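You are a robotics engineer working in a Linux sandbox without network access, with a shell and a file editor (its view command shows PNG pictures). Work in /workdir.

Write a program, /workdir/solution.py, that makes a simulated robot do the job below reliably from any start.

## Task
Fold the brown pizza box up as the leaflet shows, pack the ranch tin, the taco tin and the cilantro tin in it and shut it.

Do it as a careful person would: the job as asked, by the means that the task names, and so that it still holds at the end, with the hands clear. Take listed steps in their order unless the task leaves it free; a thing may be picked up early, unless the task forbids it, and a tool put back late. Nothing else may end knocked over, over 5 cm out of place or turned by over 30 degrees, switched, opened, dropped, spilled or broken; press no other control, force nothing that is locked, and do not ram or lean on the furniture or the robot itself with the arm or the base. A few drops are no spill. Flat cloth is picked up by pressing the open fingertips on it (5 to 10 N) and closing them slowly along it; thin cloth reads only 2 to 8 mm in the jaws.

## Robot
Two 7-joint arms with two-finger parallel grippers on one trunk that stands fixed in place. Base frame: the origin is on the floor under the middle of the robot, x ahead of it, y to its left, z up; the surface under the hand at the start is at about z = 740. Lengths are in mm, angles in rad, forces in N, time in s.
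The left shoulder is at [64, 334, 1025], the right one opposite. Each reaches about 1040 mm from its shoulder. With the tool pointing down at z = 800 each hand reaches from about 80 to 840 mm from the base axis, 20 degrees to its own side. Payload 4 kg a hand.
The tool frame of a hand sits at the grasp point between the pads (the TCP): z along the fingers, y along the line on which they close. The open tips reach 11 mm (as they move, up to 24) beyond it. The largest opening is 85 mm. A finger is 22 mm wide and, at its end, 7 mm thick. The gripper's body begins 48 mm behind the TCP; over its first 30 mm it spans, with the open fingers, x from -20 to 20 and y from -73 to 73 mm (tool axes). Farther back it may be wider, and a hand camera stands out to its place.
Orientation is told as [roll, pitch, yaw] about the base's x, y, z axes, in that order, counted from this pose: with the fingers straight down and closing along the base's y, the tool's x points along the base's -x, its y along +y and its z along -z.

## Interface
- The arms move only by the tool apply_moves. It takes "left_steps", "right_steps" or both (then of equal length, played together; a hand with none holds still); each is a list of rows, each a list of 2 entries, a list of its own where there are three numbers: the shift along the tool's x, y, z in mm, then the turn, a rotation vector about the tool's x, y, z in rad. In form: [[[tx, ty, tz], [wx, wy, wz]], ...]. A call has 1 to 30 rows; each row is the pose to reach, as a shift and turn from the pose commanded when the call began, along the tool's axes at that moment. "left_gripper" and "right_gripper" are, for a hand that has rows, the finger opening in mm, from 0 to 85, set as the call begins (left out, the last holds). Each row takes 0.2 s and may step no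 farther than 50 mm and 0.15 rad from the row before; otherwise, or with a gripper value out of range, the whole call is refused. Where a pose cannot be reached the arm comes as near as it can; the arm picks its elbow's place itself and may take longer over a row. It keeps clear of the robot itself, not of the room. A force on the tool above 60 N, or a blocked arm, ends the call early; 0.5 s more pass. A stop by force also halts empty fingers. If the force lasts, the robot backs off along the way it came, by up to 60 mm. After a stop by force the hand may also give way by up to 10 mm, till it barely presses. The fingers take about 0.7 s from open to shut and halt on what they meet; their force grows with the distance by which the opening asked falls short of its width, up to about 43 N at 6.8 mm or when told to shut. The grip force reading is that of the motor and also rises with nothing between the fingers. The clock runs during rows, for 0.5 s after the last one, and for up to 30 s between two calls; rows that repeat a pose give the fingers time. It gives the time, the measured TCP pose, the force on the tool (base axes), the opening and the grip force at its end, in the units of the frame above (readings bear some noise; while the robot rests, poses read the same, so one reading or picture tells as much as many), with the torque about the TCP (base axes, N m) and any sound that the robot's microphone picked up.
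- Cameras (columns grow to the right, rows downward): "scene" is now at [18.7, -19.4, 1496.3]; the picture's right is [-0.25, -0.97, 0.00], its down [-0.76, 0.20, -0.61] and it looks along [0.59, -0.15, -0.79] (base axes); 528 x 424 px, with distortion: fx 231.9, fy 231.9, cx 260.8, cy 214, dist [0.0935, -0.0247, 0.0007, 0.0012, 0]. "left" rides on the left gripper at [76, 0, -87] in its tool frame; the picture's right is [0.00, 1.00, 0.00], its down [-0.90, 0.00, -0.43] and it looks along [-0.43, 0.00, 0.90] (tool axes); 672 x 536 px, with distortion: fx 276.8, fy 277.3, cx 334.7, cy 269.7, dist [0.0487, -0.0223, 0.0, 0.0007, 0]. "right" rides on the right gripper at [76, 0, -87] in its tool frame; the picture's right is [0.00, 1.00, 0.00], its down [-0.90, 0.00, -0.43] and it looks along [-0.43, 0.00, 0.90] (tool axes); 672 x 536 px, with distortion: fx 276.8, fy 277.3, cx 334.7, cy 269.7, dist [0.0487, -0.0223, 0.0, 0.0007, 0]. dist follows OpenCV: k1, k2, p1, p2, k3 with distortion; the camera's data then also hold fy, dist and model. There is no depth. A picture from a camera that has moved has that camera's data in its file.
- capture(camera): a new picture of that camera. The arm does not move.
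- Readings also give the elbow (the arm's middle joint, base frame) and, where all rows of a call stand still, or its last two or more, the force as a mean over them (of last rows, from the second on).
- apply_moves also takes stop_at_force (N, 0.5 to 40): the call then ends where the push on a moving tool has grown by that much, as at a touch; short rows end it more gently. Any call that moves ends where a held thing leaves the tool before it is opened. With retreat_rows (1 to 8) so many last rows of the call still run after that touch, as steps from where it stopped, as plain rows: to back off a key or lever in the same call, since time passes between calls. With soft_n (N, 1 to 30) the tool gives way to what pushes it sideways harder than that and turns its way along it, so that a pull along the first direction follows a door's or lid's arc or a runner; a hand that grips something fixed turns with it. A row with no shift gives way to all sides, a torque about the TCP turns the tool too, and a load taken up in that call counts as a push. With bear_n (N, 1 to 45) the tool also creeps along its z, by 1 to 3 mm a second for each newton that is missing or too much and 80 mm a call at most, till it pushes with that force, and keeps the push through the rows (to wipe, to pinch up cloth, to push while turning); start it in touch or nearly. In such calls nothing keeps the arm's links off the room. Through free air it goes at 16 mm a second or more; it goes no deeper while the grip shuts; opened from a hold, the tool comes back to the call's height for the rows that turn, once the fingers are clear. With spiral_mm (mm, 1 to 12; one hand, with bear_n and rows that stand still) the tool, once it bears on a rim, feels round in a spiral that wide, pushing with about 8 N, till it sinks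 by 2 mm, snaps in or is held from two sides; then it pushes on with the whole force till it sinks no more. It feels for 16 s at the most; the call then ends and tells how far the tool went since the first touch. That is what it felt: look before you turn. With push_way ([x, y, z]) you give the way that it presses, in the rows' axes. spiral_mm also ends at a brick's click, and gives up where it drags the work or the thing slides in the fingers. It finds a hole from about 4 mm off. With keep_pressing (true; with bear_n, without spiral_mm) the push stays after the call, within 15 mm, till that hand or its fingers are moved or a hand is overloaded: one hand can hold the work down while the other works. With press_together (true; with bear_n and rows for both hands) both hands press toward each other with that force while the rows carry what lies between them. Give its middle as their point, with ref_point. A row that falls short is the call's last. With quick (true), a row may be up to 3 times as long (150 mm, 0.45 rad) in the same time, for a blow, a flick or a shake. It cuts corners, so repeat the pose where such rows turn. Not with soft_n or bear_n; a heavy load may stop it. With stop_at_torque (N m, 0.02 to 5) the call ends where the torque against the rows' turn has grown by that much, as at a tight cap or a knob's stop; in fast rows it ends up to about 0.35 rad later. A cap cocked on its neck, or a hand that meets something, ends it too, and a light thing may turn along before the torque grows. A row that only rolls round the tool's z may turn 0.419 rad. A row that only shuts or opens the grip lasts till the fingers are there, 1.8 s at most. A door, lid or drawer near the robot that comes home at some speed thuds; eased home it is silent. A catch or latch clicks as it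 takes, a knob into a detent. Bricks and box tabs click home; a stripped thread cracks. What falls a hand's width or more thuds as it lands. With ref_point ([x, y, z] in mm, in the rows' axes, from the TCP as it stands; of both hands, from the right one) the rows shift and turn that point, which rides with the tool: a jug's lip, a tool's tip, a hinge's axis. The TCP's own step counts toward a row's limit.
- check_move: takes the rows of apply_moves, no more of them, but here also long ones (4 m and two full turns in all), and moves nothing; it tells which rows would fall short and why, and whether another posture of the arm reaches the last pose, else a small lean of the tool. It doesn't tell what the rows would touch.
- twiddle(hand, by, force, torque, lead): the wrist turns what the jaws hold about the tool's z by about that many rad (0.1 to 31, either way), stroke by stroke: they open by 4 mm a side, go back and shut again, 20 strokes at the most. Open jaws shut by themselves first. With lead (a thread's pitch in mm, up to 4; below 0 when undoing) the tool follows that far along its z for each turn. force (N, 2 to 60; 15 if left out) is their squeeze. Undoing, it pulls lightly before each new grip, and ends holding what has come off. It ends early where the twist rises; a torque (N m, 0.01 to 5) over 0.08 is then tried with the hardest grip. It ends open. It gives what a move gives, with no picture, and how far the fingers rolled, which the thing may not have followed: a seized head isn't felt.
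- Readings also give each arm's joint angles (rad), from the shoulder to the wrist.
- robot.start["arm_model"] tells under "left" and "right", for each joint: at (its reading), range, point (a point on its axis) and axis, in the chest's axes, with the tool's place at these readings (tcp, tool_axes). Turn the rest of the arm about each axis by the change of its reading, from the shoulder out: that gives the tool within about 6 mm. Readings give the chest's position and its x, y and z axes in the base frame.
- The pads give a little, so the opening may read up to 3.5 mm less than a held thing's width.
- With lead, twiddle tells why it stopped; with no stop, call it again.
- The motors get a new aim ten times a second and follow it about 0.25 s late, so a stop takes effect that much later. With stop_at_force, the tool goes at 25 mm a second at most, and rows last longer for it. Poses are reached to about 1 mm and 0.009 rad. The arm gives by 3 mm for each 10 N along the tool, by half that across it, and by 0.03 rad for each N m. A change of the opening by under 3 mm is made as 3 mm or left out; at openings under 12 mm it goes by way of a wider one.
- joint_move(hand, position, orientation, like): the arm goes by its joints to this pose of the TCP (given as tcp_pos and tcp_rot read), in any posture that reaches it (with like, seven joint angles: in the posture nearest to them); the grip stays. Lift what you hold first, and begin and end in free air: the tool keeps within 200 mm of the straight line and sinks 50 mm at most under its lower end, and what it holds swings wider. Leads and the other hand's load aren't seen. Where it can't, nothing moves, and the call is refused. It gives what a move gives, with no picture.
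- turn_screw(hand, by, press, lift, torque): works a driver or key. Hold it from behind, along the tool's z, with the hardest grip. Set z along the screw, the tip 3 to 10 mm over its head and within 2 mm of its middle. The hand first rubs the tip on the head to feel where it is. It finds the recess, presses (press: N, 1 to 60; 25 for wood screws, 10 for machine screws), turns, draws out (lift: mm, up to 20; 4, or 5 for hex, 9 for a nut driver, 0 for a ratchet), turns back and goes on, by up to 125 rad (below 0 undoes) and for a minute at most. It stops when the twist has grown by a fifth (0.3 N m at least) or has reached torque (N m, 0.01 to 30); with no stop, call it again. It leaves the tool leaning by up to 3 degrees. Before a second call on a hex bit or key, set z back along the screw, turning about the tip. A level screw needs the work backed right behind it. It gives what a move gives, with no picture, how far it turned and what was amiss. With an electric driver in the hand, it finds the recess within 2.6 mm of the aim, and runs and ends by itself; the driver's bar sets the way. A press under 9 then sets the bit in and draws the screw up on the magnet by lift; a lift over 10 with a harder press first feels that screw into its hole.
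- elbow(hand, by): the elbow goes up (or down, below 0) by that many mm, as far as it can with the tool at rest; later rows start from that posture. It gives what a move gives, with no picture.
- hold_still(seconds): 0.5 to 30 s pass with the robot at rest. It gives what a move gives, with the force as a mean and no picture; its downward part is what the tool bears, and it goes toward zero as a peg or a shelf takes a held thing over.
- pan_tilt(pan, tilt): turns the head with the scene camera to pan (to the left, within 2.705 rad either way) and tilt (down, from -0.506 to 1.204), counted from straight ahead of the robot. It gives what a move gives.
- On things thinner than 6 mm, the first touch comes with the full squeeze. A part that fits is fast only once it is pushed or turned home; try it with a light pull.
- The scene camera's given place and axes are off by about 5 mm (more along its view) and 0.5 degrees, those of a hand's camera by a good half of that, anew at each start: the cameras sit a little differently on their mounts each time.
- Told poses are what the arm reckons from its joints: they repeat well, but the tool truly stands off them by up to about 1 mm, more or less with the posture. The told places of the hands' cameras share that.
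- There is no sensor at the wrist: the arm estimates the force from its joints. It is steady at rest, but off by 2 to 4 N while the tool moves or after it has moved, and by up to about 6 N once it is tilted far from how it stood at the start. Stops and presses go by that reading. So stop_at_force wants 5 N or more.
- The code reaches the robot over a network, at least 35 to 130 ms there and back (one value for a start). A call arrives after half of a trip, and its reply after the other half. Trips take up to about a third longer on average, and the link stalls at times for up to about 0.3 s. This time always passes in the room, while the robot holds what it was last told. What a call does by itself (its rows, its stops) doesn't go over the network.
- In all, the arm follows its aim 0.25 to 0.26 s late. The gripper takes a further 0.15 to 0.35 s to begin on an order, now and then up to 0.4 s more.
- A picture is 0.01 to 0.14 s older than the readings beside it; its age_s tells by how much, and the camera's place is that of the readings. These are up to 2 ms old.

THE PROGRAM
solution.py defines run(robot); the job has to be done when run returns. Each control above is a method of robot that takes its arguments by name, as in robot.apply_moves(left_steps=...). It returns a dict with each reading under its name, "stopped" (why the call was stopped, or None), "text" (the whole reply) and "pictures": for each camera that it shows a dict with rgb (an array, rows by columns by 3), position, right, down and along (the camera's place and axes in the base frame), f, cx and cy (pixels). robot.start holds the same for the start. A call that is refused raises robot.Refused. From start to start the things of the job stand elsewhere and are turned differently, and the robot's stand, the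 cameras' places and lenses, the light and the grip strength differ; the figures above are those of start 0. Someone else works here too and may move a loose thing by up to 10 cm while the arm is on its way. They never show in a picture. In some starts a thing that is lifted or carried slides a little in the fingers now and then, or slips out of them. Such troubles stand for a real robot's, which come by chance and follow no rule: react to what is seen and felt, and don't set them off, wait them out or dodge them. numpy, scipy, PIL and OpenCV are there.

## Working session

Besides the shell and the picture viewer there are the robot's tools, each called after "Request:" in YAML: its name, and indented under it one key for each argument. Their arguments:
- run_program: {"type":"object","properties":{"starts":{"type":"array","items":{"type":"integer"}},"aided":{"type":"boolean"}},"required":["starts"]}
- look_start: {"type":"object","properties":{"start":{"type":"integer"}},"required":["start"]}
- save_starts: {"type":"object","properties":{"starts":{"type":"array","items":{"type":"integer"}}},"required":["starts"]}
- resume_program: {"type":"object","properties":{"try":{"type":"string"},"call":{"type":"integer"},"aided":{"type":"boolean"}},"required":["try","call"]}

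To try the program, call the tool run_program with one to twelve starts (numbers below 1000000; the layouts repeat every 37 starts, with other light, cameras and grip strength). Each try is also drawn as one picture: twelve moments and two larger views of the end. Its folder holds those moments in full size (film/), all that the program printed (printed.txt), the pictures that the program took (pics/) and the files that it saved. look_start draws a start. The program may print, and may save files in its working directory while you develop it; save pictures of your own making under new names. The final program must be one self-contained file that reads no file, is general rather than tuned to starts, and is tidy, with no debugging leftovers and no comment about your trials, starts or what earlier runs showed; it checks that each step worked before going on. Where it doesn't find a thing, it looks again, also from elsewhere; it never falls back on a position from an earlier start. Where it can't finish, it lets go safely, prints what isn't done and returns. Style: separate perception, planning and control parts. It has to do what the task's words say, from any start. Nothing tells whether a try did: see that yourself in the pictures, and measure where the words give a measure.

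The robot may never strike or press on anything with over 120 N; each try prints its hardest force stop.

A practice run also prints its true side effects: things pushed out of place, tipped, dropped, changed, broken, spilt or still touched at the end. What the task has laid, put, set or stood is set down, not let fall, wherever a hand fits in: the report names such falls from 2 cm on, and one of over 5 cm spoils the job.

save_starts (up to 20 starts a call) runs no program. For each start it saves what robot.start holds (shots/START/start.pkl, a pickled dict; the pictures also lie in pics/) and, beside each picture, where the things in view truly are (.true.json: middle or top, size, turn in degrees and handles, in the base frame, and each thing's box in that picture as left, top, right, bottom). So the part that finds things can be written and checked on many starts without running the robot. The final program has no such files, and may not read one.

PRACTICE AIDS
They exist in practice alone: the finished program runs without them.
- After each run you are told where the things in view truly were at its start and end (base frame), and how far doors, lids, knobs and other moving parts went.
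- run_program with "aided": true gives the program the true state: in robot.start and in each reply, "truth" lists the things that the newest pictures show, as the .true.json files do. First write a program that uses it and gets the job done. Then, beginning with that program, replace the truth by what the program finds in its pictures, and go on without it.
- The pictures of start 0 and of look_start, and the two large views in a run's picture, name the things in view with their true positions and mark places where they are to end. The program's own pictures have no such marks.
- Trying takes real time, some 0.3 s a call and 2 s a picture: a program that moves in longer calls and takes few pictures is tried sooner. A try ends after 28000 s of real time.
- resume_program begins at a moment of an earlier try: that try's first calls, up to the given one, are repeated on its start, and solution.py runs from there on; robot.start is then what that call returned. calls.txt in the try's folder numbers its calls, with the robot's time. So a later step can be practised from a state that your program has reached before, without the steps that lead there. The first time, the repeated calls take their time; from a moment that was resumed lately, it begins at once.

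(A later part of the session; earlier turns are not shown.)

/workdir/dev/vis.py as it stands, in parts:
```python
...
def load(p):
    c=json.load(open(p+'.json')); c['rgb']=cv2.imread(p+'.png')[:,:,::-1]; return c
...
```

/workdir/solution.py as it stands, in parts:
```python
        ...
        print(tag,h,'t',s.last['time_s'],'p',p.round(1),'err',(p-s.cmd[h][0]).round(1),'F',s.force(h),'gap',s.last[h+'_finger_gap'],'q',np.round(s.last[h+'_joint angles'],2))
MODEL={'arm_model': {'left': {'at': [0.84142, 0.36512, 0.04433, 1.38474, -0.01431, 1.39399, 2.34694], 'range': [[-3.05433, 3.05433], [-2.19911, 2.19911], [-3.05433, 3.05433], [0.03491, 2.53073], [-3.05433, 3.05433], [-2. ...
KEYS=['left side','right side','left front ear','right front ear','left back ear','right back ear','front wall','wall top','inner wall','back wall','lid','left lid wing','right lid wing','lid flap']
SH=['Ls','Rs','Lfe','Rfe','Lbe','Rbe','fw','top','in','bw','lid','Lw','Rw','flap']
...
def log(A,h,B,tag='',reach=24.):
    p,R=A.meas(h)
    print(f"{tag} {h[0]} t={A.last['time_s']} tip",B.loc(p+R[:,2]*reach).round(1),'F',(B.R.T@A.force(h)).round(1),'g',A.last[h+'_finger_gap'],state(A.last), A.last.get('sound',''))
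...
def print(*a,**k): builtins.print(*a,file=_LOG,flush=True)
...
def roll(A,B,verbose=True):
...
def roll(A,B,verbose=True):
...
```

```bash
mkdir -p /workdir/src && cd /workdir
cat > src/10_geometry.py <<'EOF'
"""Fold a pizza box from its flat blank, pack three seasoning tins in it and shut it.

Parts: geometry, the model of the box, perception, planning, control, and the job.
Lengths are in mm and forces in N; angles are in degrees unless said otherwise.
"""
from collections import namedtuple

import cv2
import numpy as np
from scipy.ndimage import gaussian_filter1d
from scipy.spatial.transform import Rotation

# ======================================================================================
# Geometry
# ======================================================================================

DEG = np.pi / 180
EX, EY, UP = np.eye(3)
TABLE_Z = 740.0
POINTING_DOWN = np.diag([-1.0, 1.0, -1.0])

Pose = namedtuple("Pose", "p R")


class Trouble(Exception):
    """A step could not be done."""


def vec(*values):
    return np.array(values, float)


def unit(v):
    return v / (np.linalg.norm(v, axis=-1, keepdims=True) + 1e-12)


def turn(axis, angle):
    return Rotation.from_rotvec(np.asarray(axis) * angle * DEG).as_matrix()


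def tool_axes(spin, lean=0.0):
    """A tool pointing down, spun about the vertical, with its top then leant toward -y."""
    return turn(EX, lean) @ turn(UP, spin) @ POINTING_DOWN


class Frame:
    """A frame that stands on the table top."""

    def __init__(self, x, y, yaw):
        self.x, self.y, self.yaw = float(x), float(y), float(yaw)
        self.origin = vec(x, y, TABLE_Z)
        self.R = turn(UP, yaw)

    def world(self, points):
        return np.asarray(points, float) @ self.R.T + self.origin

    def local(self, points):
        return (np.asarray(points, float) - self.origin) @ self.R

    def changed(self, dx, dy, dyaw=0.0):
        return Frame(self.x + dx, self.y + dy, self.yaw + dyaw)

    def apart(self, other):
        """About how far the box's panels lie apart in the two frames."""
        return np.hypot(self.x - other.x, self.y - other.y) + 200 * DEG * abs(self.yaw - other.yaw)


TABLE = Frame(0, 0, 0)


EOF
cat > src/20_model.py <<'EOF'
# ======================================================================================
# The box
#
# Box frame: the origin is under the middle of the bottom, y runs toward the lid and x away
# from the robot. The sign sx picks the far (+1) or the near (-1) one of two like panels.
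# ======================================================================================

CARD = 3.0
SIDE_X, SIDE_LENGTH = 91.4, 49.6
WALL_Y, WALL_HEIGHT = 86.6, 49.0
FRONT_LENGTH = 104.1
LID_X, LID_LENGTH = 87.0, 162.8
WING_LENGTH, FLAP_LENGTH = 41.0, 40.2
FLAP_Y = WALL_Y + WALL_HEIGHT + LID_LENGTH
RIM_Y, RIM_Z = -83.2, 52.0
TIN_RADIUS, TIN_HEIGHT, BOARD_HEIGHT = 26.0, 20.0, 8.0

# The outline is given as the blank lies flat, from one end of the hinge round to the other;
# "out" points from the hinge across the panel and "cuts" numbers the outline's free edges.
Panel = namedtuple("Panel", "parent out outline cuts")


def paired(name, sx):
    return ("far " if sx > 0 else "near ") + name


def make_panels():
    def across(half):
        return half + [(-x, y) for x, y in half[::-1]]

    panels = {
        "bottom": Panel(None, EY, across([(91.4, -86.6), (91.4, 86.6)]), ()),
        "front wall": Panel("bottom", -EY, across([(91.4, -86.6), (91.4, -135.6)]), (0, 2)),
        "wall top": Panel("front wall", -EY, across([(88.5, -135.6), (88.5, -142.3)]), ()),
        "inner wall": Panel("wall top", -EY, across([(88.5, -142.3), (85.5, -190.7)]), (0, 1, 2)),
        "back wall": Panel("bottom", EY, across([(91.4, 86.6), (91.4, 135.7)]), (0, 2)),
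        "lid": Panel("back wall", EY, across([(87, 135.7), (87, 298.5)]), ()),
        "flap": Panel("lid", EY, across([(81, 298.5), (70, 338.7)]), (0, 1, 2)),
    }
    for sx in (1, -1):
        side = paired("side", sx)
        for name, parent, out, outline, cuts in (
            ("side", "bottom", sx * EX, [(91.4, -83.2), (141, -83.2), (141, 83.2), (91.4, 83.2)], (1,)),
            ("front ear", side, -EY,
             [(94.5, -83.2), (94.5, -143.5), (129.5, -143.5), (139.5, -122), (139.5, -83.2)], (1, 2, 3)),
            ("back ear", side, EY,
             [(94.5, 83.2), (94.5, 139), (129.5, 139), (139.5, 119), (139.5, 83.2)], (1, 2, 3)),
            ("wing", "lid", sx * EX,
             [(87, 140), (104, 153), (128, 186), (128, 275), (87, 291)], (1, 2, 3)),
        ):
            panels[paired(name, sx)] = Panel(parent, out, [(sx * x, y) for x, y in outline], cuts)
    return panels


PANELS = make_panels()


def panel_placements(angles):
    """For each panel the (R, t) that takes its flat points to the box frame at these fold angles."""
    placed = {"bottom": (np.eye(3), np.zeros(3))}
    for name, panel in PANELS.items():
        if panel.parent:
            R, t = placed[panel.parent]
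            hinge = vec(*panel.outline[0], CARD / 2)
            fold = turn(np.cross(panel.out, UP), angles.get(name, 0.0))
            placed[name] = (R @ fold, t + R @ (hinge - fold @ hinge))
    return placed


def lies_flat(name, angles):
    return name is None or (abs(angles.get(name, 0.0)) < 8 and lies_flat(PANELS[name].parent, angles))


def hangs_from(name, root):
    return name is not None and (name == root or hangs_from(PANELS[name].parent, root))


EOF
cat > src/30_perception.py <<'EOF'
# ======================================================================================
# Perception
# ======================================================================================

CREASE, OUTLINE, EDGE = range(3)
BRIGHT, TINT, CLEAR = range(3)
GREY_TINT = 0.17
MOUNT_SPREAD = vec(3, 3, 3, 0.006, 0.006, 0.006)


class Picture:
    """A picture as log brightness and brown tint, with the camera that took it.

    A mount is a correction of the told camera: a shift, and a turn in rad, in its own axes.
    """

    def __init__(self, data, mount=None, on_hand=True):
        self.data = data
        self.mount = np.zeros(6) if mount is None else mount
        rgb = np.asarray(data["rgb"], np.float32) + 4
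        grey = rgb[490:530, 290:380].mean((0, 1)) if on_hand else np.ones(3, np.float32)
        self.colour = np.log(rgb * (grey.mean() / grey))
        tint = self.colour[..., 0] - self.colour[..., 2]
        foreign = (cv2.GaussianBlur(tint, (0, 0), 2) < GREY_TINT).astype(np.uint8)
        foreign = cv2.dilate(cv2.erode(foreign, np.ones((5, 5))), np.ones((9, 9)))
        self.layers = np.dstack([self.colour.mean(2), tint, 1 - foreign]).astype(np.float32)

    def camera(self, mount=None):
        """The camera's place, and its axes as rows."""
        mount = self.mount if mount is None else mount
        told = np.array([self.data[k] for k in ("right", "down", "along")], float)
        axes = Rotation.from_rotvec(mount[3:]).as_matrix().T @ told
        return np.array(self.data["position"], float) + mount[:3] @ told, axes

    def project(self, points):
        place, axes = self.camera()
        x, y, z = np.moveaxis((points - place) @ axes.T, -1, 0)
        x, y = x / np.maximum(z, 1), y / np.maximum(z, 1)
        k1, k2, p1, p2, k3 = self.data.get("dist", np.zeros(5))
        r2 = np.minimum(x * x + y * y, 3.0)
        gain = 1 + r2 * (k1 + r2 * (k2 + r2 * k3))
        u = x * gain + 2 * p1 * x * y + p2 * (r2 + 2 * x * x)
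        v = y * gain + 2 * p2 * x * y + p1 * (r2 + 2 * y * y)
        u = np.where((z > 1) & (r2 < 3), u * self.data["f"] + self.data["cx"], -100)
        v = np.where((z > 1) & (r2 < 3), v * self.data.get("fy", self.data["f"]) + self.data["cy"], -100)
        return u.astype(np.float32), v.astype(np.float32)

    def sample(self, points, image=None):
        """The image's values where these points show; outside the picture they are zero."""
        u, v = self.project(points.reshape(len(points), -1, 3))
        values = cv2.remap(self.layers if image is None else image, u, v, cv2.INTER_LINEAR)
        return values.reshape(*points.shape[:-1], -1)

    def top_view(self, xs, ys, height, image=None):
        """The picture laid on a level plane above the table; rows go with xs, columns with ys."""
        x, y = np.meshgrid(xs, ys, indexing="ij")
        return self.sample(np.dstack([x, y, np.full(x.shape, TABLE_Z + height)]), image)


class Marks:
    """The lines that show on the box at given fold angles, cut into short pieces."""

    PIECE = 22.0

    def __init__(self, angles, wanted=lambda name: True):
        self.placed = panel_placements(angles)
        rows = []
        for name, kind, a, b, outward in self.lines(angles):
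            if wanted(name):
                R, t = self.placed[name]
                count = max(1, round(np.linalg.norm(b - a) / self.PIECE))
                for i in range(count):
                    rows.append((R @ (a + (b - a) * (i + 0.5) / count) + t, R @ (b - a) / count,
                                 R @ outward, kind, name))
        self.centre, self.span, self.outward, self.kind, self.panel = map(np.array, zip(*rows))

    @staticmethod
    def lines(angles):
        for name, panel in PANELS.items():
            flat = lies_flat(name, angles)
            corners = np.array([(x, y, CARD if flat else CARD / 2) for x, y in panel.outline])
            for i in panel.cuts:
                a, b = corners[i], corners[i + 1]
                outward = unit(np.cross(b - a, UP))
                outward *= np.sign(outward @ (a - corners.mean(0)))
                if flat and name in ("front wall", "back wall"):
                    if lies_flat(paired("side", a[0]), angles):
                        yield name, CREASE, a + 1.7 * outward, b + 1.7 * outward, outward
                        continue
                yield name, OUTLINE if flat else EDGE, a, b, outward
            if panel.parent:
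                a, b = corners[0], corners[-1]
                if flat:
                    yield name, CREASE, a, b, panel.out
                elif name == "wall top":
                    yield name, EDGE, a + vec(0, 1.5, -1.5), b + vec(0, 1.5, -1.5), panel.out
                    yield name, EDGE, a + vec(0, -8.2, -1.5), b + vec(0, -8.2, -1.5), panel.out
                elif abs(angles.get(name, 0.0)) > 30 and name != "inner wall":
                    yield name, EDGE, a, b, panel.out
        if lies_flat("front wall", angles):
            for sx in (1, -1):
                yield "bottom", CREASE, vec(sx * 33, -81.7, CARD), vec(sx * 69, -81.7, CARD), EY

    def hidden(self, eye):
        """Which pieces lie behind another panel, seen from this point of the box frame."""
        hidden = np.zeros(len(self.centre), bool)
        for name, (R, t) in self.placed.items():
            start, ends = R.T @ (eye - t), (self.centre - t) @ R
            share = (CARD / 2 - start[2]) / (ends[:, 2] - start[2] + 1e-9)
            hit = start + share[:, None] * (ends - start)
            corners = np.array(PANELS[name].outline, float)
            edges, to_hit = np.roll(corners, -1, 0) - corners, hit[:, None, :2] - corners
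            sides = edges[:, 0] * to_hit[..., 1] - edges[:, 1] * to_hit[..., 0]
            inside = (sides > 0).all(1) | (sides < 0).all(1)
            hidden |= inside & (share > 0) & (share < 1) & (np.abs(ends[:, 2] - CARD / 2) > 5)
        return hidden


class Match:
    """How strongly a picture shows each mark, at each offset across it."""

    STEP = 0.5

    def __init__(self, picture, marks, frame, reach=9.0):
        self.picture, self.marks = picture, marks
        self.offsets = np.arange(-reach, reach + 0.1, self.STEP)
        eye = picture.camera()[0]
        self.centre, span = frame.world(marks.centre), marks.span @ frame.R.T
        sideways = np.cross(unit(span), unit(self.centre - eye))
        self.across = unit(sideways)
        self.across *= np.where((self.across * (marks.outward @ frame.R.T)).sum(1) < 0, -1, 1)[:, None]
        margin = 10
        wide = np.arange(-reach - margin * self.STEP, reach + margin * self.STEP + 0.1, self.STEP)
        values = picture.sample(self.centre[:, None, None]
                                + span[:, None, None] * np.linspace(-0.45, 0.45, 14)[:, None, None]
                                + self.across[:, None, None] * wide[:, None])
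        profile = values.mean(1)

        def slope(layer, width, order):
            steps = width / self.STEP
            smooth = gaussian_filter1d(profile[..., layer], steps, axis=1, mode="nearest")
            for _ in range(order):
                smooth = np.gradient(smooth, axis=1) * steps
            return smooth[:, margin:-margin]

        responses = {
            CREASE: slope(BRIGHT, 1.7, 2) / 0.022,
            OUTLINE: slope(TINT, 1.7, 1) / 0.04,
            EDGE: np.maximum(slope(BRIGHT, 1.5, 2) / 0.08,
                             np.hypot(slope(BRIGHT, 1.2, 1) / 0.09, slope(TINT, 1.7, 1) / 0.08)),
        }
        self.response = np.tanh(np.choose(marks.kind[:, None], [responses[k] for k in range(3)]))
        self.seen = ((values[..., CLEAR].min(1)[:, np.abs(wide) < 7] > 0.5).all(1)
                     & (np.linalg.norm(sideways, axis=1) > 0.3) & ~marks.hidden(frame.local(eye)))
        self.response[~self.seen] = 0

    def strength(self, shifts=0.0, slack=1.5):
        """Each mark's best response near the given offset, and where that is."""
        near = np.exp(-0.5 * ((self.offsets - np.reshape(shifts, (-1, 1))) / slack) ** 2)
        weighted = self.response * near
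        best = weighted.argmax(1)
        around = np.clip(best[:, None] + np.arange(-2, 3), 0, len(self.offsets) - 1)
        mass = np.maximum(np.take_along_axis(self.response, around, 1), 0) ** 4 + 1e-9
        return np.maximum(weighted.max(1), 0), (self.offsets[around] * mass).sum(1) / mass.sum(1)

    def shifts(self, frame, mount):
        """How far across each mark would show in this frame and with this camera mount."""
        place, axes = self.picture.camera(mount)
        place0, axes0 = self.picture.camera()
        shown = (frame.world(self.marks.centre) - place) @ axes.T @ axes0 + place0
        return ((shown - self.centre) * self.across).sum(1)


Fit = namedtuple("Fit", "frame mount quality support")


def fit_box(pictures, angles, frame, wanted=lambda name: True, calibrate=False):
    """Refine the box's frame on the pictures and, if asked, the mount of their common camera."""
    marks = Marks(angles, wanted)
    spread = np.r_[6, 6, 2, MOUNT_SPREAD if calibrate else []]
    trust = np.choose(marks.kind, [1.0, 0.4, 0.5])
    for slacks in ((5, 4, 3), (3, 2.5, 2, 1.5)):
        matches = [Match(picture, marks, frame) for picture in pictures]

        def shifts(change):
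            moved = frame.changed(*change[:3])
            return [m.shifts(moved, m.picture.mount + (change[3:] if calibrate else 0)) for m in matches]

        slopes = np.array([np.concatenate(shifts(c)) for c in np.diag(spread)]).T
        prior = np.r_[0, 0, 0, pictures[0].mount / MOUNT_SPREAD if calibrate else []]
        change = np.zeros(len(spread))
        for slack in slacks:
            expected = (slopes @ change).reshape(len(matches), -1)
            strength, found = np.hstack([m.strength(e, slack) for m, e in zip(matches, expected)])
            weighted = slopes.T * (strength ** 2 * np.tile(trust, len(matches)))
            change = np.linalg.solve(weighted @ slopes + np.eye(len(spread)), weighted @ found - prior)
        change *= spread
        frame = frame.changed(*change[:3])
        if calibrate:
            for picture in pictures:
                picture.mount = picture.mount + change[3:]
    seen = sum(m.seen.sum() for m in matches)
    return Fit(frame, pictures[0].mount, strength.sum() / max(seen, 8), strength.sum())


def search_box(picture, angles, around, reach, swing, wanted=lambda name: True):
    """The frames within reach and swing of a guess in which the box's level lines show best."""
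    cell, extent = 2.5, 350.0
    marks = Marks(angles, wanted)
    level = np.abs(unit(marks.span)).max(1) > 0.995
    level &= (np.abs(marks.span[:, 2]) < 2) & ((marks.centre[:, 2] < 6) | (np.abs(marks.centre[:, 2] - 51) < 4))
    level &= ~marks.hidden(around.local(picture.camera()[0])) | all(abs(a) < 8 for a in angles.values())
    half, span = round((reach + extent) / cell), round(reach / cell)
    fine = np.arange(-2 * half, 2 * half + 1) * cell / 2
    tops = {}
    for high in set(marks.centre[level, 2] > 25):
        tops[high] = cv2.pyrDown(picture.top_view(around.x + fine, around.y + fine, 51 if high else CARD))
    found = []
    for yaw in around.yaw + np.arange(-swing, swing + 0.1, 1.5):
        spin = cv2.getRotationMatrix2D((half, half), -yaw, 1)
        turned = {high: cv2.warpAffine(top, spin, top.shape[:2]) for high, top in tops.items()}
        maps, score = {}, np.zeros((2 * span + 1, 2 * span + 1), np.float32)
        for i in np.flatnonzero(level):
            axis = int(abs(marks.span[i, 0]) > abs(marks.span[i, 1]))
            key = (marks.centre[i, 2] > 25, axis, marks.kind[i])
            if key not in maps:
                maps[key] = line_map(turned[key[0]], axis, key[2])
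            row, col = half - span + np.round(marks.centre[i, :2] / cell).astype(int)
            sign = np.sign(marks.outward[i, axis]) if marks.kind[i] == OUTLINE else 1
            score += sign * maps[key][row:row + 2 * span + 1, col:col + 2 * span + 1]
        row, col = np.unravel_index(score.argmax(), score.shape)
        shift = turn(UP, yaw) @ vec(row - span, col - span, 0) * cell
        found.append((score.max(), Frame(around.x + shift[0], around.y + shift[1], yaw)))
    return [frame for _, frame in sorted(found, key=lambda pair: -pair[0])[:3]]


def line_map(top, axis, kind):
    """The response of a top view to lines of one kind that run square to the given axis."""
    def shifted(image, by):
        return np.roll(image, -by, axis)

    smooth = cv2.blur(top, (9, 1) if axis == 0 else (1, 9))
    bright, tint = smooth[..., BRIGHT], smooth[..., TINT]
    ridge = (shifted(bright, 2) + shifted(bright, -2)) / 2 - bright
    ridge -= np.abs(shifted(bright, 2) - shifted(bright, -2)) / 4
    step = (shifted(tint, 1) + shifted(tint, 2) - shifted(tint, -1) - shifted(tint, -2)) / 2
    if kind == CREASE:
        response = ridge / 0.04
    elif kind == OUTLINE:
        response = 0.7 * step / 0.1
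    else:
        response = np.maximum(ridge, np.abs(shifted(bright, 1) - shifted(bright, -1))) / 0.2
    clear = cv2.erode(smooth[..., CLEAR], np.ones((5, 5))) > 0.95
    return np.where(clear, np.tanh(response), 0).astype(np.float32)


EOF
cat > dev/load.py <<'EOF'
import json,glob,cv2,numpy as np,time,pickle
def src(*pre):
    g={}
    exec(compile(''.join(open(f).read() for f in sorted(glob.glob('/workdir/src/*.py')) if not pre or f.split('/')[-1][0] in pre),'src','exec'),g); return g
def data(p):
    c=json.load(open(p+'.json')); c['rgb']=cv2.imread(p+'.png')[:,:,::-1]; return c
POSES=json.load(open('/workdir/dev/poses.json'))
np.set_printoptions(suppress=True,precision=2,linewidth=200)
def draw(pic,marks,frame,M=None):
    im=np.clip(np.array(pic.data['rgb'])*1.5,0,255).astype(np.uint8)[:,:,::-1].copy()
    a=frame.world(marks.centre-marks.span*.3); b=frame.world(marks.centre+marks.span*.3)
    ua,va=pic.project(a); ub,vb=pic.project(b); st=M.strength()[0] if M else None
    for i in range(len(a)):
        if M and not M.seen[i]: continue
        if min(ua[i],ub[i])<-50: continue
        col=(0,int(255*min(1,st[i]*1.5)),int(255*(1-min(1,st[i]*1.5)))) if M else (255,0,0)
        cv2.line(im,(int(ua[i]*16),int(va[i]*16)),(int(ub[i]*16),int(vb[i]*16)),col,1,cv2.LINE_AA,4)
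    return im
EOF
cat > dev/p1.py <<'EOF'
import sys; sys.path.insert(0,'dev')
from load import *
globals().update(src('1','2','3'))
for s in map(int,sys.argv[1:]) if len(sys.argv)>1 else range(37):
    p=POSES[str(s%37)]; o=f'{s:3d} '
    for cam in ('left','right'):
        t=time.time(); pic=Picture(data(f'shots/{s}/pics/000_{cam}'))
        fits=[fit_box([pic],{},f) for f in search_box(pic,{},Frame(540,-40,0),250,45)]
        f=max(fits,key=lambda f:f.support); F=f.frame
        o+=f'| {F.x-p[0]:6.1f} {F.y-p[1]:6.1f} {F.yaw-p[2]/DEG:5.1f} q{f.quality:.2f} s{f.support:3.0f} '
    print(o,f'{time.time()-t:.1f}')
EOF
python3 dev/p1.py
```

```text
  0 |    1.0   -1.3   0.2 q0.66 s 96 |   -1.3   -3.4  -0.3 q0.71 s 56  1.7
  1 |    0.2    0.2   0.4 q0.61 s 91 |   -3.2    2.1   0.1 q0.60 s 66  1.4
  2 |    0.7   -1.4   0.1 q0.67 s 98 |    2.1    4.0   0.0 q0.58 s 60  1.5
  3 |    1.9    1.5  -0.1 q0.61 s 81 |   -6.4   -3.0   0.2 q0.34 s 34  1.6
  4 |   -0.4   -0.2  -0.2 q0.65 s 88 |   -2.3   -2.5   0.4 q0.57 s 68  1.5
  5 |    0.2    2.5   0.6 q0.59 s 92 |    1.9    0.3  -0.2 q0.64 s 52  1.4
  6 |    1.4   -0.4  -0.1 q0.58 s 99 |   -5.0   -0.8   0.4 q0.61 s 66  1.1
  7 |    1.3    2.4   0.1 q0.67 s103 |   -6.5    1.4   0.1 q0.64 s 73  1.1
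  8 |    3.5    0.2   0.1 q0.56 s 64 |   -3.5    5.5  -0.3 q0.56 s 58  1.5
  9 |    0.6    0.1   0.0 q0.62 s106 |   -0.0    5.7   0.2 q0.72 s 43  1.7
 10 |    0.8    1.3   0.1 q0.69 s 85 |    0.3   -6.4  -0.4 q0.57 s 46  1.5
 11 |    0.1    2.1   0.2 q0.65 s111 |   -0.1    0.2   0.0 q0.64 s 55  1.3
 12 |    6.4   -1.5   0.1 q0.72 s100 |   -4.5   -3.1   0.2 q0.63 s 61  1.0
 13 |   -4.2    2.8  -0.0 q0.64 s100 |   -0.5    3.8  -0.2 q0.74 s 49  1.6
 14 |   -0.9   -0.6   0.3 q0.68 s100 |   -3.6   -3.1   0.5 q0.56 s 63  1.7
 15 |   -0.3    4.3   0.3 q0.63 s 88 |    3.3    7.7   0.0 q0.77 s 59  1.6
 16 |    2.9    1.1   0.0 q0.65 s 90 |   -1.1    4.5   0.2 q0.63 s 59  1.2
 17 |   -0.5   -2.3   0.1 q0.70 s 98 |    1.0    1.2  -0.0 q0.62 s 64  1.1
 18 |   -1.4    2.3  -0.1 q0.64 s 90 |   -0.9    1.5  -0.1 q0.65 s 51  1.4
 19 |    3.2   -0.4   0.3 q0.65 s 93 |    2.7   -6.2  -0.6 q0.70 s 65  1.6
 20 |    2.9    3.3  -0.1 q0.66 s 84 |    1.7    1.1   0.1 q0.75 s 58  1.5
 21 |   -2.3   -2.5  -0.2 q0.60 s 84 |   -1.9    0.8  -0.1 q0.69 s 49  1.1
 22 |   -2.7    1.2  -0.3 q0.58 s 85 |   -3.4   -4.0  -0.1 q0.66 s 60  1.0
 23 |    0.9   -1.3   0.2 q0.63 s107 |   -1.8   -6.1   0.3 q0.52 s 38  1.6
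 24 |   -1.8    0.5  -0.2 q0.62 s 96 |    0.4    1.3  -0.1 q0.69 s 62  1.3
 25 |   -0.2    3.3  -0.1 q0.59 s 98 |    0.6    0.3   0.1 q0.65 s 56  1.2
 26 |   -1.2    0.5   0.2 q0.69 s105 |   -0.3   -4.8   0.4 q0.58 s 49  0.9
 27 |   -0.8   -1.0   0.0 q0.57 s 82 |    2.0   -0.7   0.0 q0.62 s 58  1.0
 28 |    0.8    5.9  -0.2 q0.64 s107 |   -2.9    4.3   0.0 q0.64 s 58  1.6
 29 |   -5.5   -1.3   0.0 q0.66 s 80 |   -0.1    0.0  -0.1 q0.67 s 36  1.5
 30 |    0.1   -2.0  -0.3 q0.64 s 91 |   -0.3    4.4  -0.9 q0.52 s 58  1.6
 31 |   -1.1    2.0   0.4 q0.63 s103 |    3.3    1.2  -0.2 q0.65 s 55  1.3
 32 |    2.5    1.7   0.0 q0.64 s 76 |   -1.9    2.2  -0.4 q0.68 s 55  1.3
 33 |   -0.1   -2.1  -0.1 q0.62 s106 |   -3.2   -1.2   0.3 q0.67 s 50  1.4
 34 |   -4.0    0.5  -0.2 q0.61 s 86 |   -1.0    0.7   0.3 q0.70 s 59  1.5
 35 |    1.1    1.0  -0.3 q0.60 s 80 |   -0.4   -3.0   0.1 q0.58 s 78  1.3
 36 |   -0.2   -0.4  -0.1 q0.62 s 89 |    4.1    0.3  -0.3 q0.57 s 65  1.1
```

```bash
cd /workdir && cat > src/32_folds.py <<'EOF'
def measure_fold(picture, frame, angles, name, candidates, shown=None):
    """The candidate angle of a fold that fits the picture best, and how well it does."""
    shown = shown or (name,)
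    scores = []
    for angle in candidates:
        match = Match(picture, Marks({**angles, name: angle}, shown.__contains__), frame, reach=4)
        scores.append(match.strength(slack=2.5)[0].sum() - 0.35 * match.seen.sum())
    best = int(np.argmax(scores))
    return float(candidates[best]), scores[best]


EOF
cat > dev/p2.py <<'EOF'
import sys; sys.path.insert(0,'dev')
from load import *
globals().update(src('1','2','3'))
def two(n,a): return {paired(n,1):a,paired(n,-1):a}
S1={**two('side',90),**two('front ear',-32),**two('back ear',-32)}
S2={**two('side',90),**two('front ear',96),**two('back ear',96)}
S3={**S2,**two('front ear',90),'front wall':90,'wall top':88,'inner wall':92}
S4={**S3,**two('wing',96)}
S5={**S4,'flap':64}
S6={**S5,'back wall':90,'lid':90,'flap':88,**two('wing',90)}
F0=Frame(516.3,31.5,-2.4); F1=Frame(507.5,-59.5,-4.5)
cases=[('030','028_right',{'far side':91,'far front ear':-35,'far back ear':-35},F0,['far side','near side']),
('030','050_left',S1,F0,['far side','near side','far back ear','near back ear']),
('030','066_right',S1,F0,['far side','near side','far front ear','near front ear']),
('030','082_right',S2,F0,['far side','near side','far front ear','near front ear','far back ear','near back ear']),
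('034','113_right',S3,F0,['front wall']),('047','123_right',S3,Frame(509.8,-57.8,-3.7),['front wall','far back ear']),
('047','132_left',S3,F1,['far wing','flap']),('047','156_left',S4,F1,['far wing','near wing','flap']),('047','171_left',S5,F1,['far wing','near wing','flap']),
('049','212_right',S6,F1,['lid']),('048',None,{**S6,'back wall':66,'lid':54,'flap':66},F1,['lid'])]
ims=[]
for r,n,A,F,ms in cases:
    p=glob.glob(f'runs/{r}*/pics/{n}.png')[0][:-4] if n else sorted(glob.glob(f'runs/{r}*/pics/*.png'))[-1][:-4]
    pic=Picture(data(p)); t=time.time()
    fits=[fit_box([pic],A,f) for f in search_box(pic,A,F.changed(30,-40,5),120,24)]
    f=max(fits,key=lambda f:f.support); G=f.frame
    o=f'{r} {n} {G.x-F.x:6.1f} {G.y-F.y:6.1f} {G.yaw-F.yaw:5.1f} q{f.quality:.2f} s{f.support:3.0f} '
    f=fit_box([pic],A,F); G=f.frame
    o+=f'| {G.x-F.x:6.1f} {G.y-F.y:6.1f} {G.yaw-F.yaw:5.1f} q{f.quality:.2f} s{f.support:3.0f} '
    for m in ms: a,sc=measure_fold(pic,G,A,m,np.arange(-40 if 'ear' in m else 0,130,2)); o+=f' {m}={a:.0f}({sc:.1f})'
    print(o,f'{time.time()-t:.1f}s')
    mk=Marks(A); ims.append(cv2.resize(draw(pic,mk,G,Match(pic,mk,G))[:400],(560,333),interpolation=cv2.INTER_AREA))
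ims+=[ims[0]*0]*(12-len(ims))
cv2.imwrite('v/p2.png',np.vstack([np.hstack(ims[i:i+3]) for i in (0,3,6,9)]))
EOF
python3 dev/p2.py
```

```text
030 028_right   -5.3    4.0   0.2 q0.78 s 55 |   -5.3    3.8   0.2 q0.78 s 55  far side=94(8.0) near side=-2(3.5) 1.2s
030 050_left   -1.7    3.6  -0.2 q0.79 s 54 |   -1.6    3.5  -0.2 q0.79 s 54  far side=90(4.6) near side=90(3.7) far back ear=-34(3.7) near back ear=-32(3.2) 1.6s
030 066_right    0.8    2.3  -0.7 q0.68 s 56 |   -1.7    2.3  -0.3 q0.67 s 55  far side=84(6.0) near side=80(5.7) far front ear=-34(2.9) near front ear=-30(2.7) 1.5s
030 082_right   -1.7   -4.2  -1.2 q0.79 s 61 |   -1.8   -4.1  -1.1 q0.78 s 59  far side=94(3.6) near side=92(7.8) far front ear=92(3.9) near front ear=94(3.9) far back ear=-40(0.0) near back ear=96(1.2) 2.1s
034 113_right   -2.1   -6.5  -0.9 q0.76 s 52 |   -1.9   -5.5  -0.9 q0.76 s 52  front wall=108(4.9) 0.8s
047 123_right   -1.2   -4.8  -0.4 q0.78 s 66 |   -1.2   -4.6  -0.4 q0.77 s 65  front wall=110(3.2) far back ear=100(3.4) 0.9s
047 132_left   -2.6    3.7   0.2 q0.73 s 37 |   -2.6    3.7   0.2 q0.73 s 37  far wing=0(5.1) flap=4(8.5) 1.0s
047 156_left   -5.3    4.5  -1.0 q0.82 s 33 |   -3.1    4.2  -0.6 q0.81 s 32  far wing=96(5.0) near wing=96(5.4) flap=4(9.4) 1.5s
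047 171_left   -7.2    3.7  -1.0 q0.83 s 31 |    0.8    2.6   0.5 q0.81 s 29  far wing=96(4.6) near wing=94(5.4) flap=64(7.3) 1.4sTraceback (most recent call last):
  File "/workdir/dev/p2.py", line 28, in <module>
    for m in ms: a,sc=measure_fold(pic,G,A,m,np.arange(-40 if 'ear' in m else 0,130,2)); o+=f' {m}={a:.0f}({sc:.1f})'
                      ~~~~~~~~~~~~^^^^^^^^^^^^^^^^^^^^^^^^^^^^^^^^^^^^^^^^^^^^^^^^^^^^^
  File "src", line 409, in measure_fold
  File "src", line 222, in __init__
ValueError: not enough values to unpack (expected 5, got 0)
```

View /workdir/v/p2.png

```text
The path /workdir/v/p2.png does not exist. Please provide a valid path.
```

```bash
cd /workdir && python3 - <<'EOF'
import re
p='src/30_perception.py'; s=open(p).read()
old=s[s.index("def fit_box("):s.index("def search_box(")]
new='''def fit_box(pictures, angles, frame, wanted=lambda name: True, calibrate=False):
    """Refine the box's frame on the pictures and, if asked, the mount of their common camera."""
    marks = Marks(angles, wanted)
    spread = np.r_[6, 6, 2, MOUNT_SPREAD if calibrate else []]
    trust = np.tile(np.choose(marks.kind, [1.0, 0.4, 0.5]), len(pictures))
    for first in (True, False):
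        matches = [Match(picture, marks, frame, 12 if first else 7) for picture in pictures]

        def shifts(change):
            moved = frame.changed(*change[:3])
            return [m.shifts(moved, m.picture.mount + (change[3:] if calibrate else 0)) for m in matches]

        slopes = np.array([np.concatenate(shifts(c)) for c in np.diag(spread)]).T
        prior = np.r_[0, 0, 0, pictures[0].mount / MOUNT_SPREAD if calibrate else []]
        change = np.zeros(len(spread))
        if first and not calibrate:
            change = best_on_grid(matches, slopes)
        for slack in (5, 4, 3, 3) if first and calibrate else (2.5, 2, 1.5):
            expected = (slopes @ change).reshape(len(matches), -1)
            strength, found = np.hstack([m.strength(e, slack) for m, e in zip(matches, expected)])
            weighted = slopes.T * (strength ** 2 * trust)
            change = np.linalg.solve(weighted @ slopes + np.eye(len(spread)), weighted @ found - prior)
        change *= spread
        frame = frame.changed(*change[:3])
        if calibrate:
            for picture in pictures:
                picture.mount = picture.mount + change[3:]
    seen = sum(m.seen.sum() for m in matches)
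    return Fit(frame, pictures[0].mount, strength.sum() / max(seen, 8), strength.sum())


def best_on_grid(matches, slopes):
    """The change of the frame, in units of its spread, at which the marks respond most."""
    response = gaussian_filter1d(np.vstack([m.response for m in matches]), 2, axis=1)
    grid = np.stack(np.meshgrid(*[np.linspace(-1.4, 1.4, 17)] * 3), -1).reshape(-1, 3)
    index = np.round(grid @ slopes.T / Match.STEP).astype(int) + response.shape[1] // 2
    total = response[np.arange(len(response)), np.clip(index, 0, response.shape[1] - 1)].sum(1)
    return grid[(total - 0.5 * (grid ** 2).sum(1)).argmax()]


'''
open(p,'w').write(s.replace(old,new))
EOF
cat > src/34_table.py <<'EOF'
def find_table_edge(pictures, blank):
    """The x of the table's front edge, or None: a long step in colour that two views agree on."""
    xs, ys = np.arange(blank.x - 420, blank.x - 50, 2.0), np.arange(blank.y - 350, blank.y + 420, 4.0)
    x, y = np.meshgrid(xs, ys, indexing="ij")
    on = blank.local(np.dstack([x, y, 0 * x]))
    bare = (np.abs(on[..., 0]) > 150) | (on[..., 1] < -205) | (on[..., 1] > 350)
    votes = []
    for picture in pictures:
        top = picture.top_view(xs, ys, 0, np.dstack([picture.layers[..., :2], np.ones(picture.layers.shape[:2], np.float32)]))
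        top = cv2.blur(top, (5, 3))
        beyond, before = np.roll(top, -3, 0), np.roll(top, 3, 0)
        usable = bare & (beyond[..., 2] > 0.99) & (before[..., 2] > 0.99) & (beyond[..., TINT] > 0.3)
        usable[:4] = usable[-4:] = False
        step = np.hypot(beyond[..., BRIGHT] - before[..., BRIGHT], 2 * (beyond[..., TINT] - before[..., TINT]))
        votes.append((np.minimum(step / 0.3, 1) * usable).sum(1) / np.maximum(usable.sum(1), 40))
    return xs, np.array(votes)


TIN_COLOURS = {
    "ranch": lambda r, g, b: np.minimum(b - r - 0.4, b - g - 0.1),
    "taco": lambda r, g, b: np.minimum(r - g - 0.6, r - b - 0.6),
    "cilantro": lambda r, g, b: np.minimum(g - r - 0.25, g - b - 0.2),
}
Tin = namedtuple("Tin", "foot whole")


def tin_outline(picture, foot):
    """The outline in the picture of a tin that stands on this point."""
    around = np.linspace(0, 2 * np.pi, 36, endpoint=False)
    ring = foot + TIN_RADIUS * np.c_[np.cos(around), np.sin(around), 0 * around]
    return cv2.convexHull(np.stack(picture.project(np.vstack([ring, ring + TIN_HEIGHT * UP])), -1))


def find_tin(picture, name, height=BOARD_HEIGHT):
    """The tin of this name, taken to stand at this height above the table, or None.

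    It is whole if its patch of colour has the size and shape that it should.
    """
    smooth = cv2.GaussianBlur(picture.colour, (0, 0), 1)
    patch = (TIN_COLOURS[name](*np.moveaxis(smooth, -1, 0)) > 0) & (smooth.max(2) > 3.2)
    patch = cv2.morphologyEx(patch.astype(np.uint8), cv2.MORPH_OPEN, np.ones((2, 2)))
    patch = cv2.morphologyEx(patch, cv2.MORPH_CLOSE, np.ones((9, 9)))
    place, axes = picture.camera()
    best = None
    for contour in cv2.findContours(patch, cv2.RETR_EXTERNAL, cv2.CHAIN_APPROX_SIMPLE)[0]:
        hull = cv2.convexHull(contour).astype(np.float32) - 0.5
        if cv2.contourArea(hull) < 60:
            continue
        middle = centroid(hull)
        ray = np.r_[(middle - (picture.data["cx"], picture.data["cy"])) / picture.data["f"], 1] @ axes
        if ray[2] > -0.25:
            continue
        foot = place + ray * (TABLE_Z + height + TIN_HEIGHT / 2 - place[2]) / ray[2] - TIN_HEIGHT / 2 * UP
        for _ in range(3):
            shown = [centroid(tin_outline(picture, foot + d)) for d in (0 * EX, EX, EY)]
            slopes = np.c_[shown[1] - shown[0], shown[2] - shown[0]]
            foot[:2] += np.linalg.lstsq(slopes, middle - shown[0], rcond=None)[0]
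        outline = tin_outline(picture, foot)
        common = cv2.intersectConvexConvex(outline, hull)[0]
        overlap = common / (cv2.contourArea(outline) + cv2.contourArea(hull) - common)
        if overlap > 0.3 and (best is None or overlap > best[0]):
            best = (overlap, foot)
    return best and Tin(best[1], best[0])


def centroid(polygon):
    moments = cv2.moments(polygon)
    return vec(moments["m10"], moments["m01"]) / max(moments["m00"], 1e-9)


EOF
sed -i "s/a,sc=measure_fold(pic,G,A,m,np.arange(-40 if 'ear' in m else 0,130,2))/a,sc=measure_fold(pic,G,A,m,np.arange(-40 if 'ear' in m else 0,130,2),('flap','far wing','near wing') if m=='lid' else None)/" dev/p2.py; python3 dev/p2.py | cut -c1-150
cat > dev/p3.py <<'EOF'
import sys; sys.path.insert(0,'dev')
from load import *
globals().update(src('1','2','3')); TB=json.load(open('dev/tables.json'))
rows=[]
for s in range(37):
    p=POSES[str(s%37)]; F=Frame(p[0],p[1],p[2]/DEG)
    T={}
    for cam in ('scene','left','right'):
        for x in json.load(open(f'shots/{s}/pics/000_{cam}.true.json'))['things']: T[x['name']]=x
    pics=[Picture(data(f'shots/{s}/pics/000_{c}'),on_hand=c!='scene') for c in ('left','right','scene')]
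    xs,v=find_table_edge(pics,F); m=np.sort(v,0)[-2]
    pk=[i for i in range(3,len(m)-3) if m[i]==m[max(0,i-6):i+7].max() and m[i]>.45]
    o=f'{s:2d} e{TB[str(s)][1]:.0f} '+' '.join(f'{xs[i]:.0f}:{m[i]:.2f}' for i in pk[::-1][:3]).ljust(28)
    for n in TIN_COLOURS:
        for pic in pics[:2]:
            t=find_tin(pic,n); d=t and t.foot[:2]-T[n+' tin']['centre'][:2]
            o+=f' {np.hypot(*d):3.0f}/{t.whole:.2f}' if t else '     -   '
    b=T['seasoning board']; c=Frame(*b['centre'][:2],b['yaw']).world([[sx*65,sy*140,0] for sx in (1,-1) for sy in (1,-1)])
    print(o,f" {c[:,1].max()-max(T[n+' tin']['centre'][1] for n in TIN_COLOURS):.0f}")
EOF
python3 dev/p3.py
```

```text
030 028_right   -5.2    3.8   0.1 q0.78 s 55 |   -5.3    3.7   0.1 q0.78 s 54  far side=94(8.0) near side=-2(3.5) 1.2s
030 050_left   -1.7    3.5  -0.2 q0.79 s 54 |   -1.7    3.5  -0.2 q0.79 s 54  far side=90(4.6) near side=90(3.7) far back ear=-34(3.7) near back ear=-
030 066_right   -2.1    2.4  -0.3 q0.68 s 56 |   -1.8    2.3  -0.3 q0.68 s 56  far side=82(6.1) near side=80(5.7) far front ear=-34(2.9) near front ea
030 082_right   -1.8   -4.2  -1.2 q0.79 s 61 |   -1.8   -4.2  -1.2 q0.79 s 61  far side=94(3.6) near side=92(7.8) far front ear=92(3.9) near front ear
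034 113_right   -2.1   -6.1  -1.0 q0.76 s 52 |   -2.2   -6.4  -1.0 q0.76 s 52  front wall=108(5.1) 1.3s
047 123_right   -1.5   -5.4  -0.5 q0.78 s 68 |   -1.2   -5.4  -0.4 q0.77 s 67  front wall=112(4.2) far back ear=100(3.5) 1.3s
047 132_left   -2.6    3.6   0.2 q0.73 s 37 |   -2.5    3.7   0.2 q0.73 s 37  far wing=0(5.0) flap=4(8.5) 1.2s
047 156_left   -5.6    4.5  -1.1 q0.82 s 33 |   -2.3    4.1  -0.5 q0.81 s 33  far wing=96(4.9) near wing=96(5.4) flap=4(9.4) 1.4s
047 171_left   -2.9    3.3  -0.2 q0.82 s 30 |   -3.4    3.3  -0.3 q0.82 s 30  far wing=96(5.1) near wing=96(5.2) flap=64(7.5) 1.5s
049 212_right   -5.0    1.3  -0.8 q0.86 s 69 |   -5.1    1.8  -0.7 q0.86 s 69  lid=90(13.6) 0.8s
048 None   -5.2    2.5  -0.7 q0.77 s 60 |   -5.4    2.3  -0.7 q0.77 s 59  lid=126(7.5) 0.7s
 0 e362 447:0.71 361:1.00 359:1.00     5/0.87   3/0.88   5/0.77   3/0.75     -      5/0.83  57Traceback (most recent call last):
  File "/workdir/dev/p3.py", line 18, in <module>
    b=T['seasoning board']; c=Frame(*b['centre'][:2],b['yaw']).world([[sx*65,sy*140,0] for sx in (1,-1) for sy in (1,-1)])
      ~^^^^^^^^^^^^^^^^^^^
KeyError: 'seasoning board'
```

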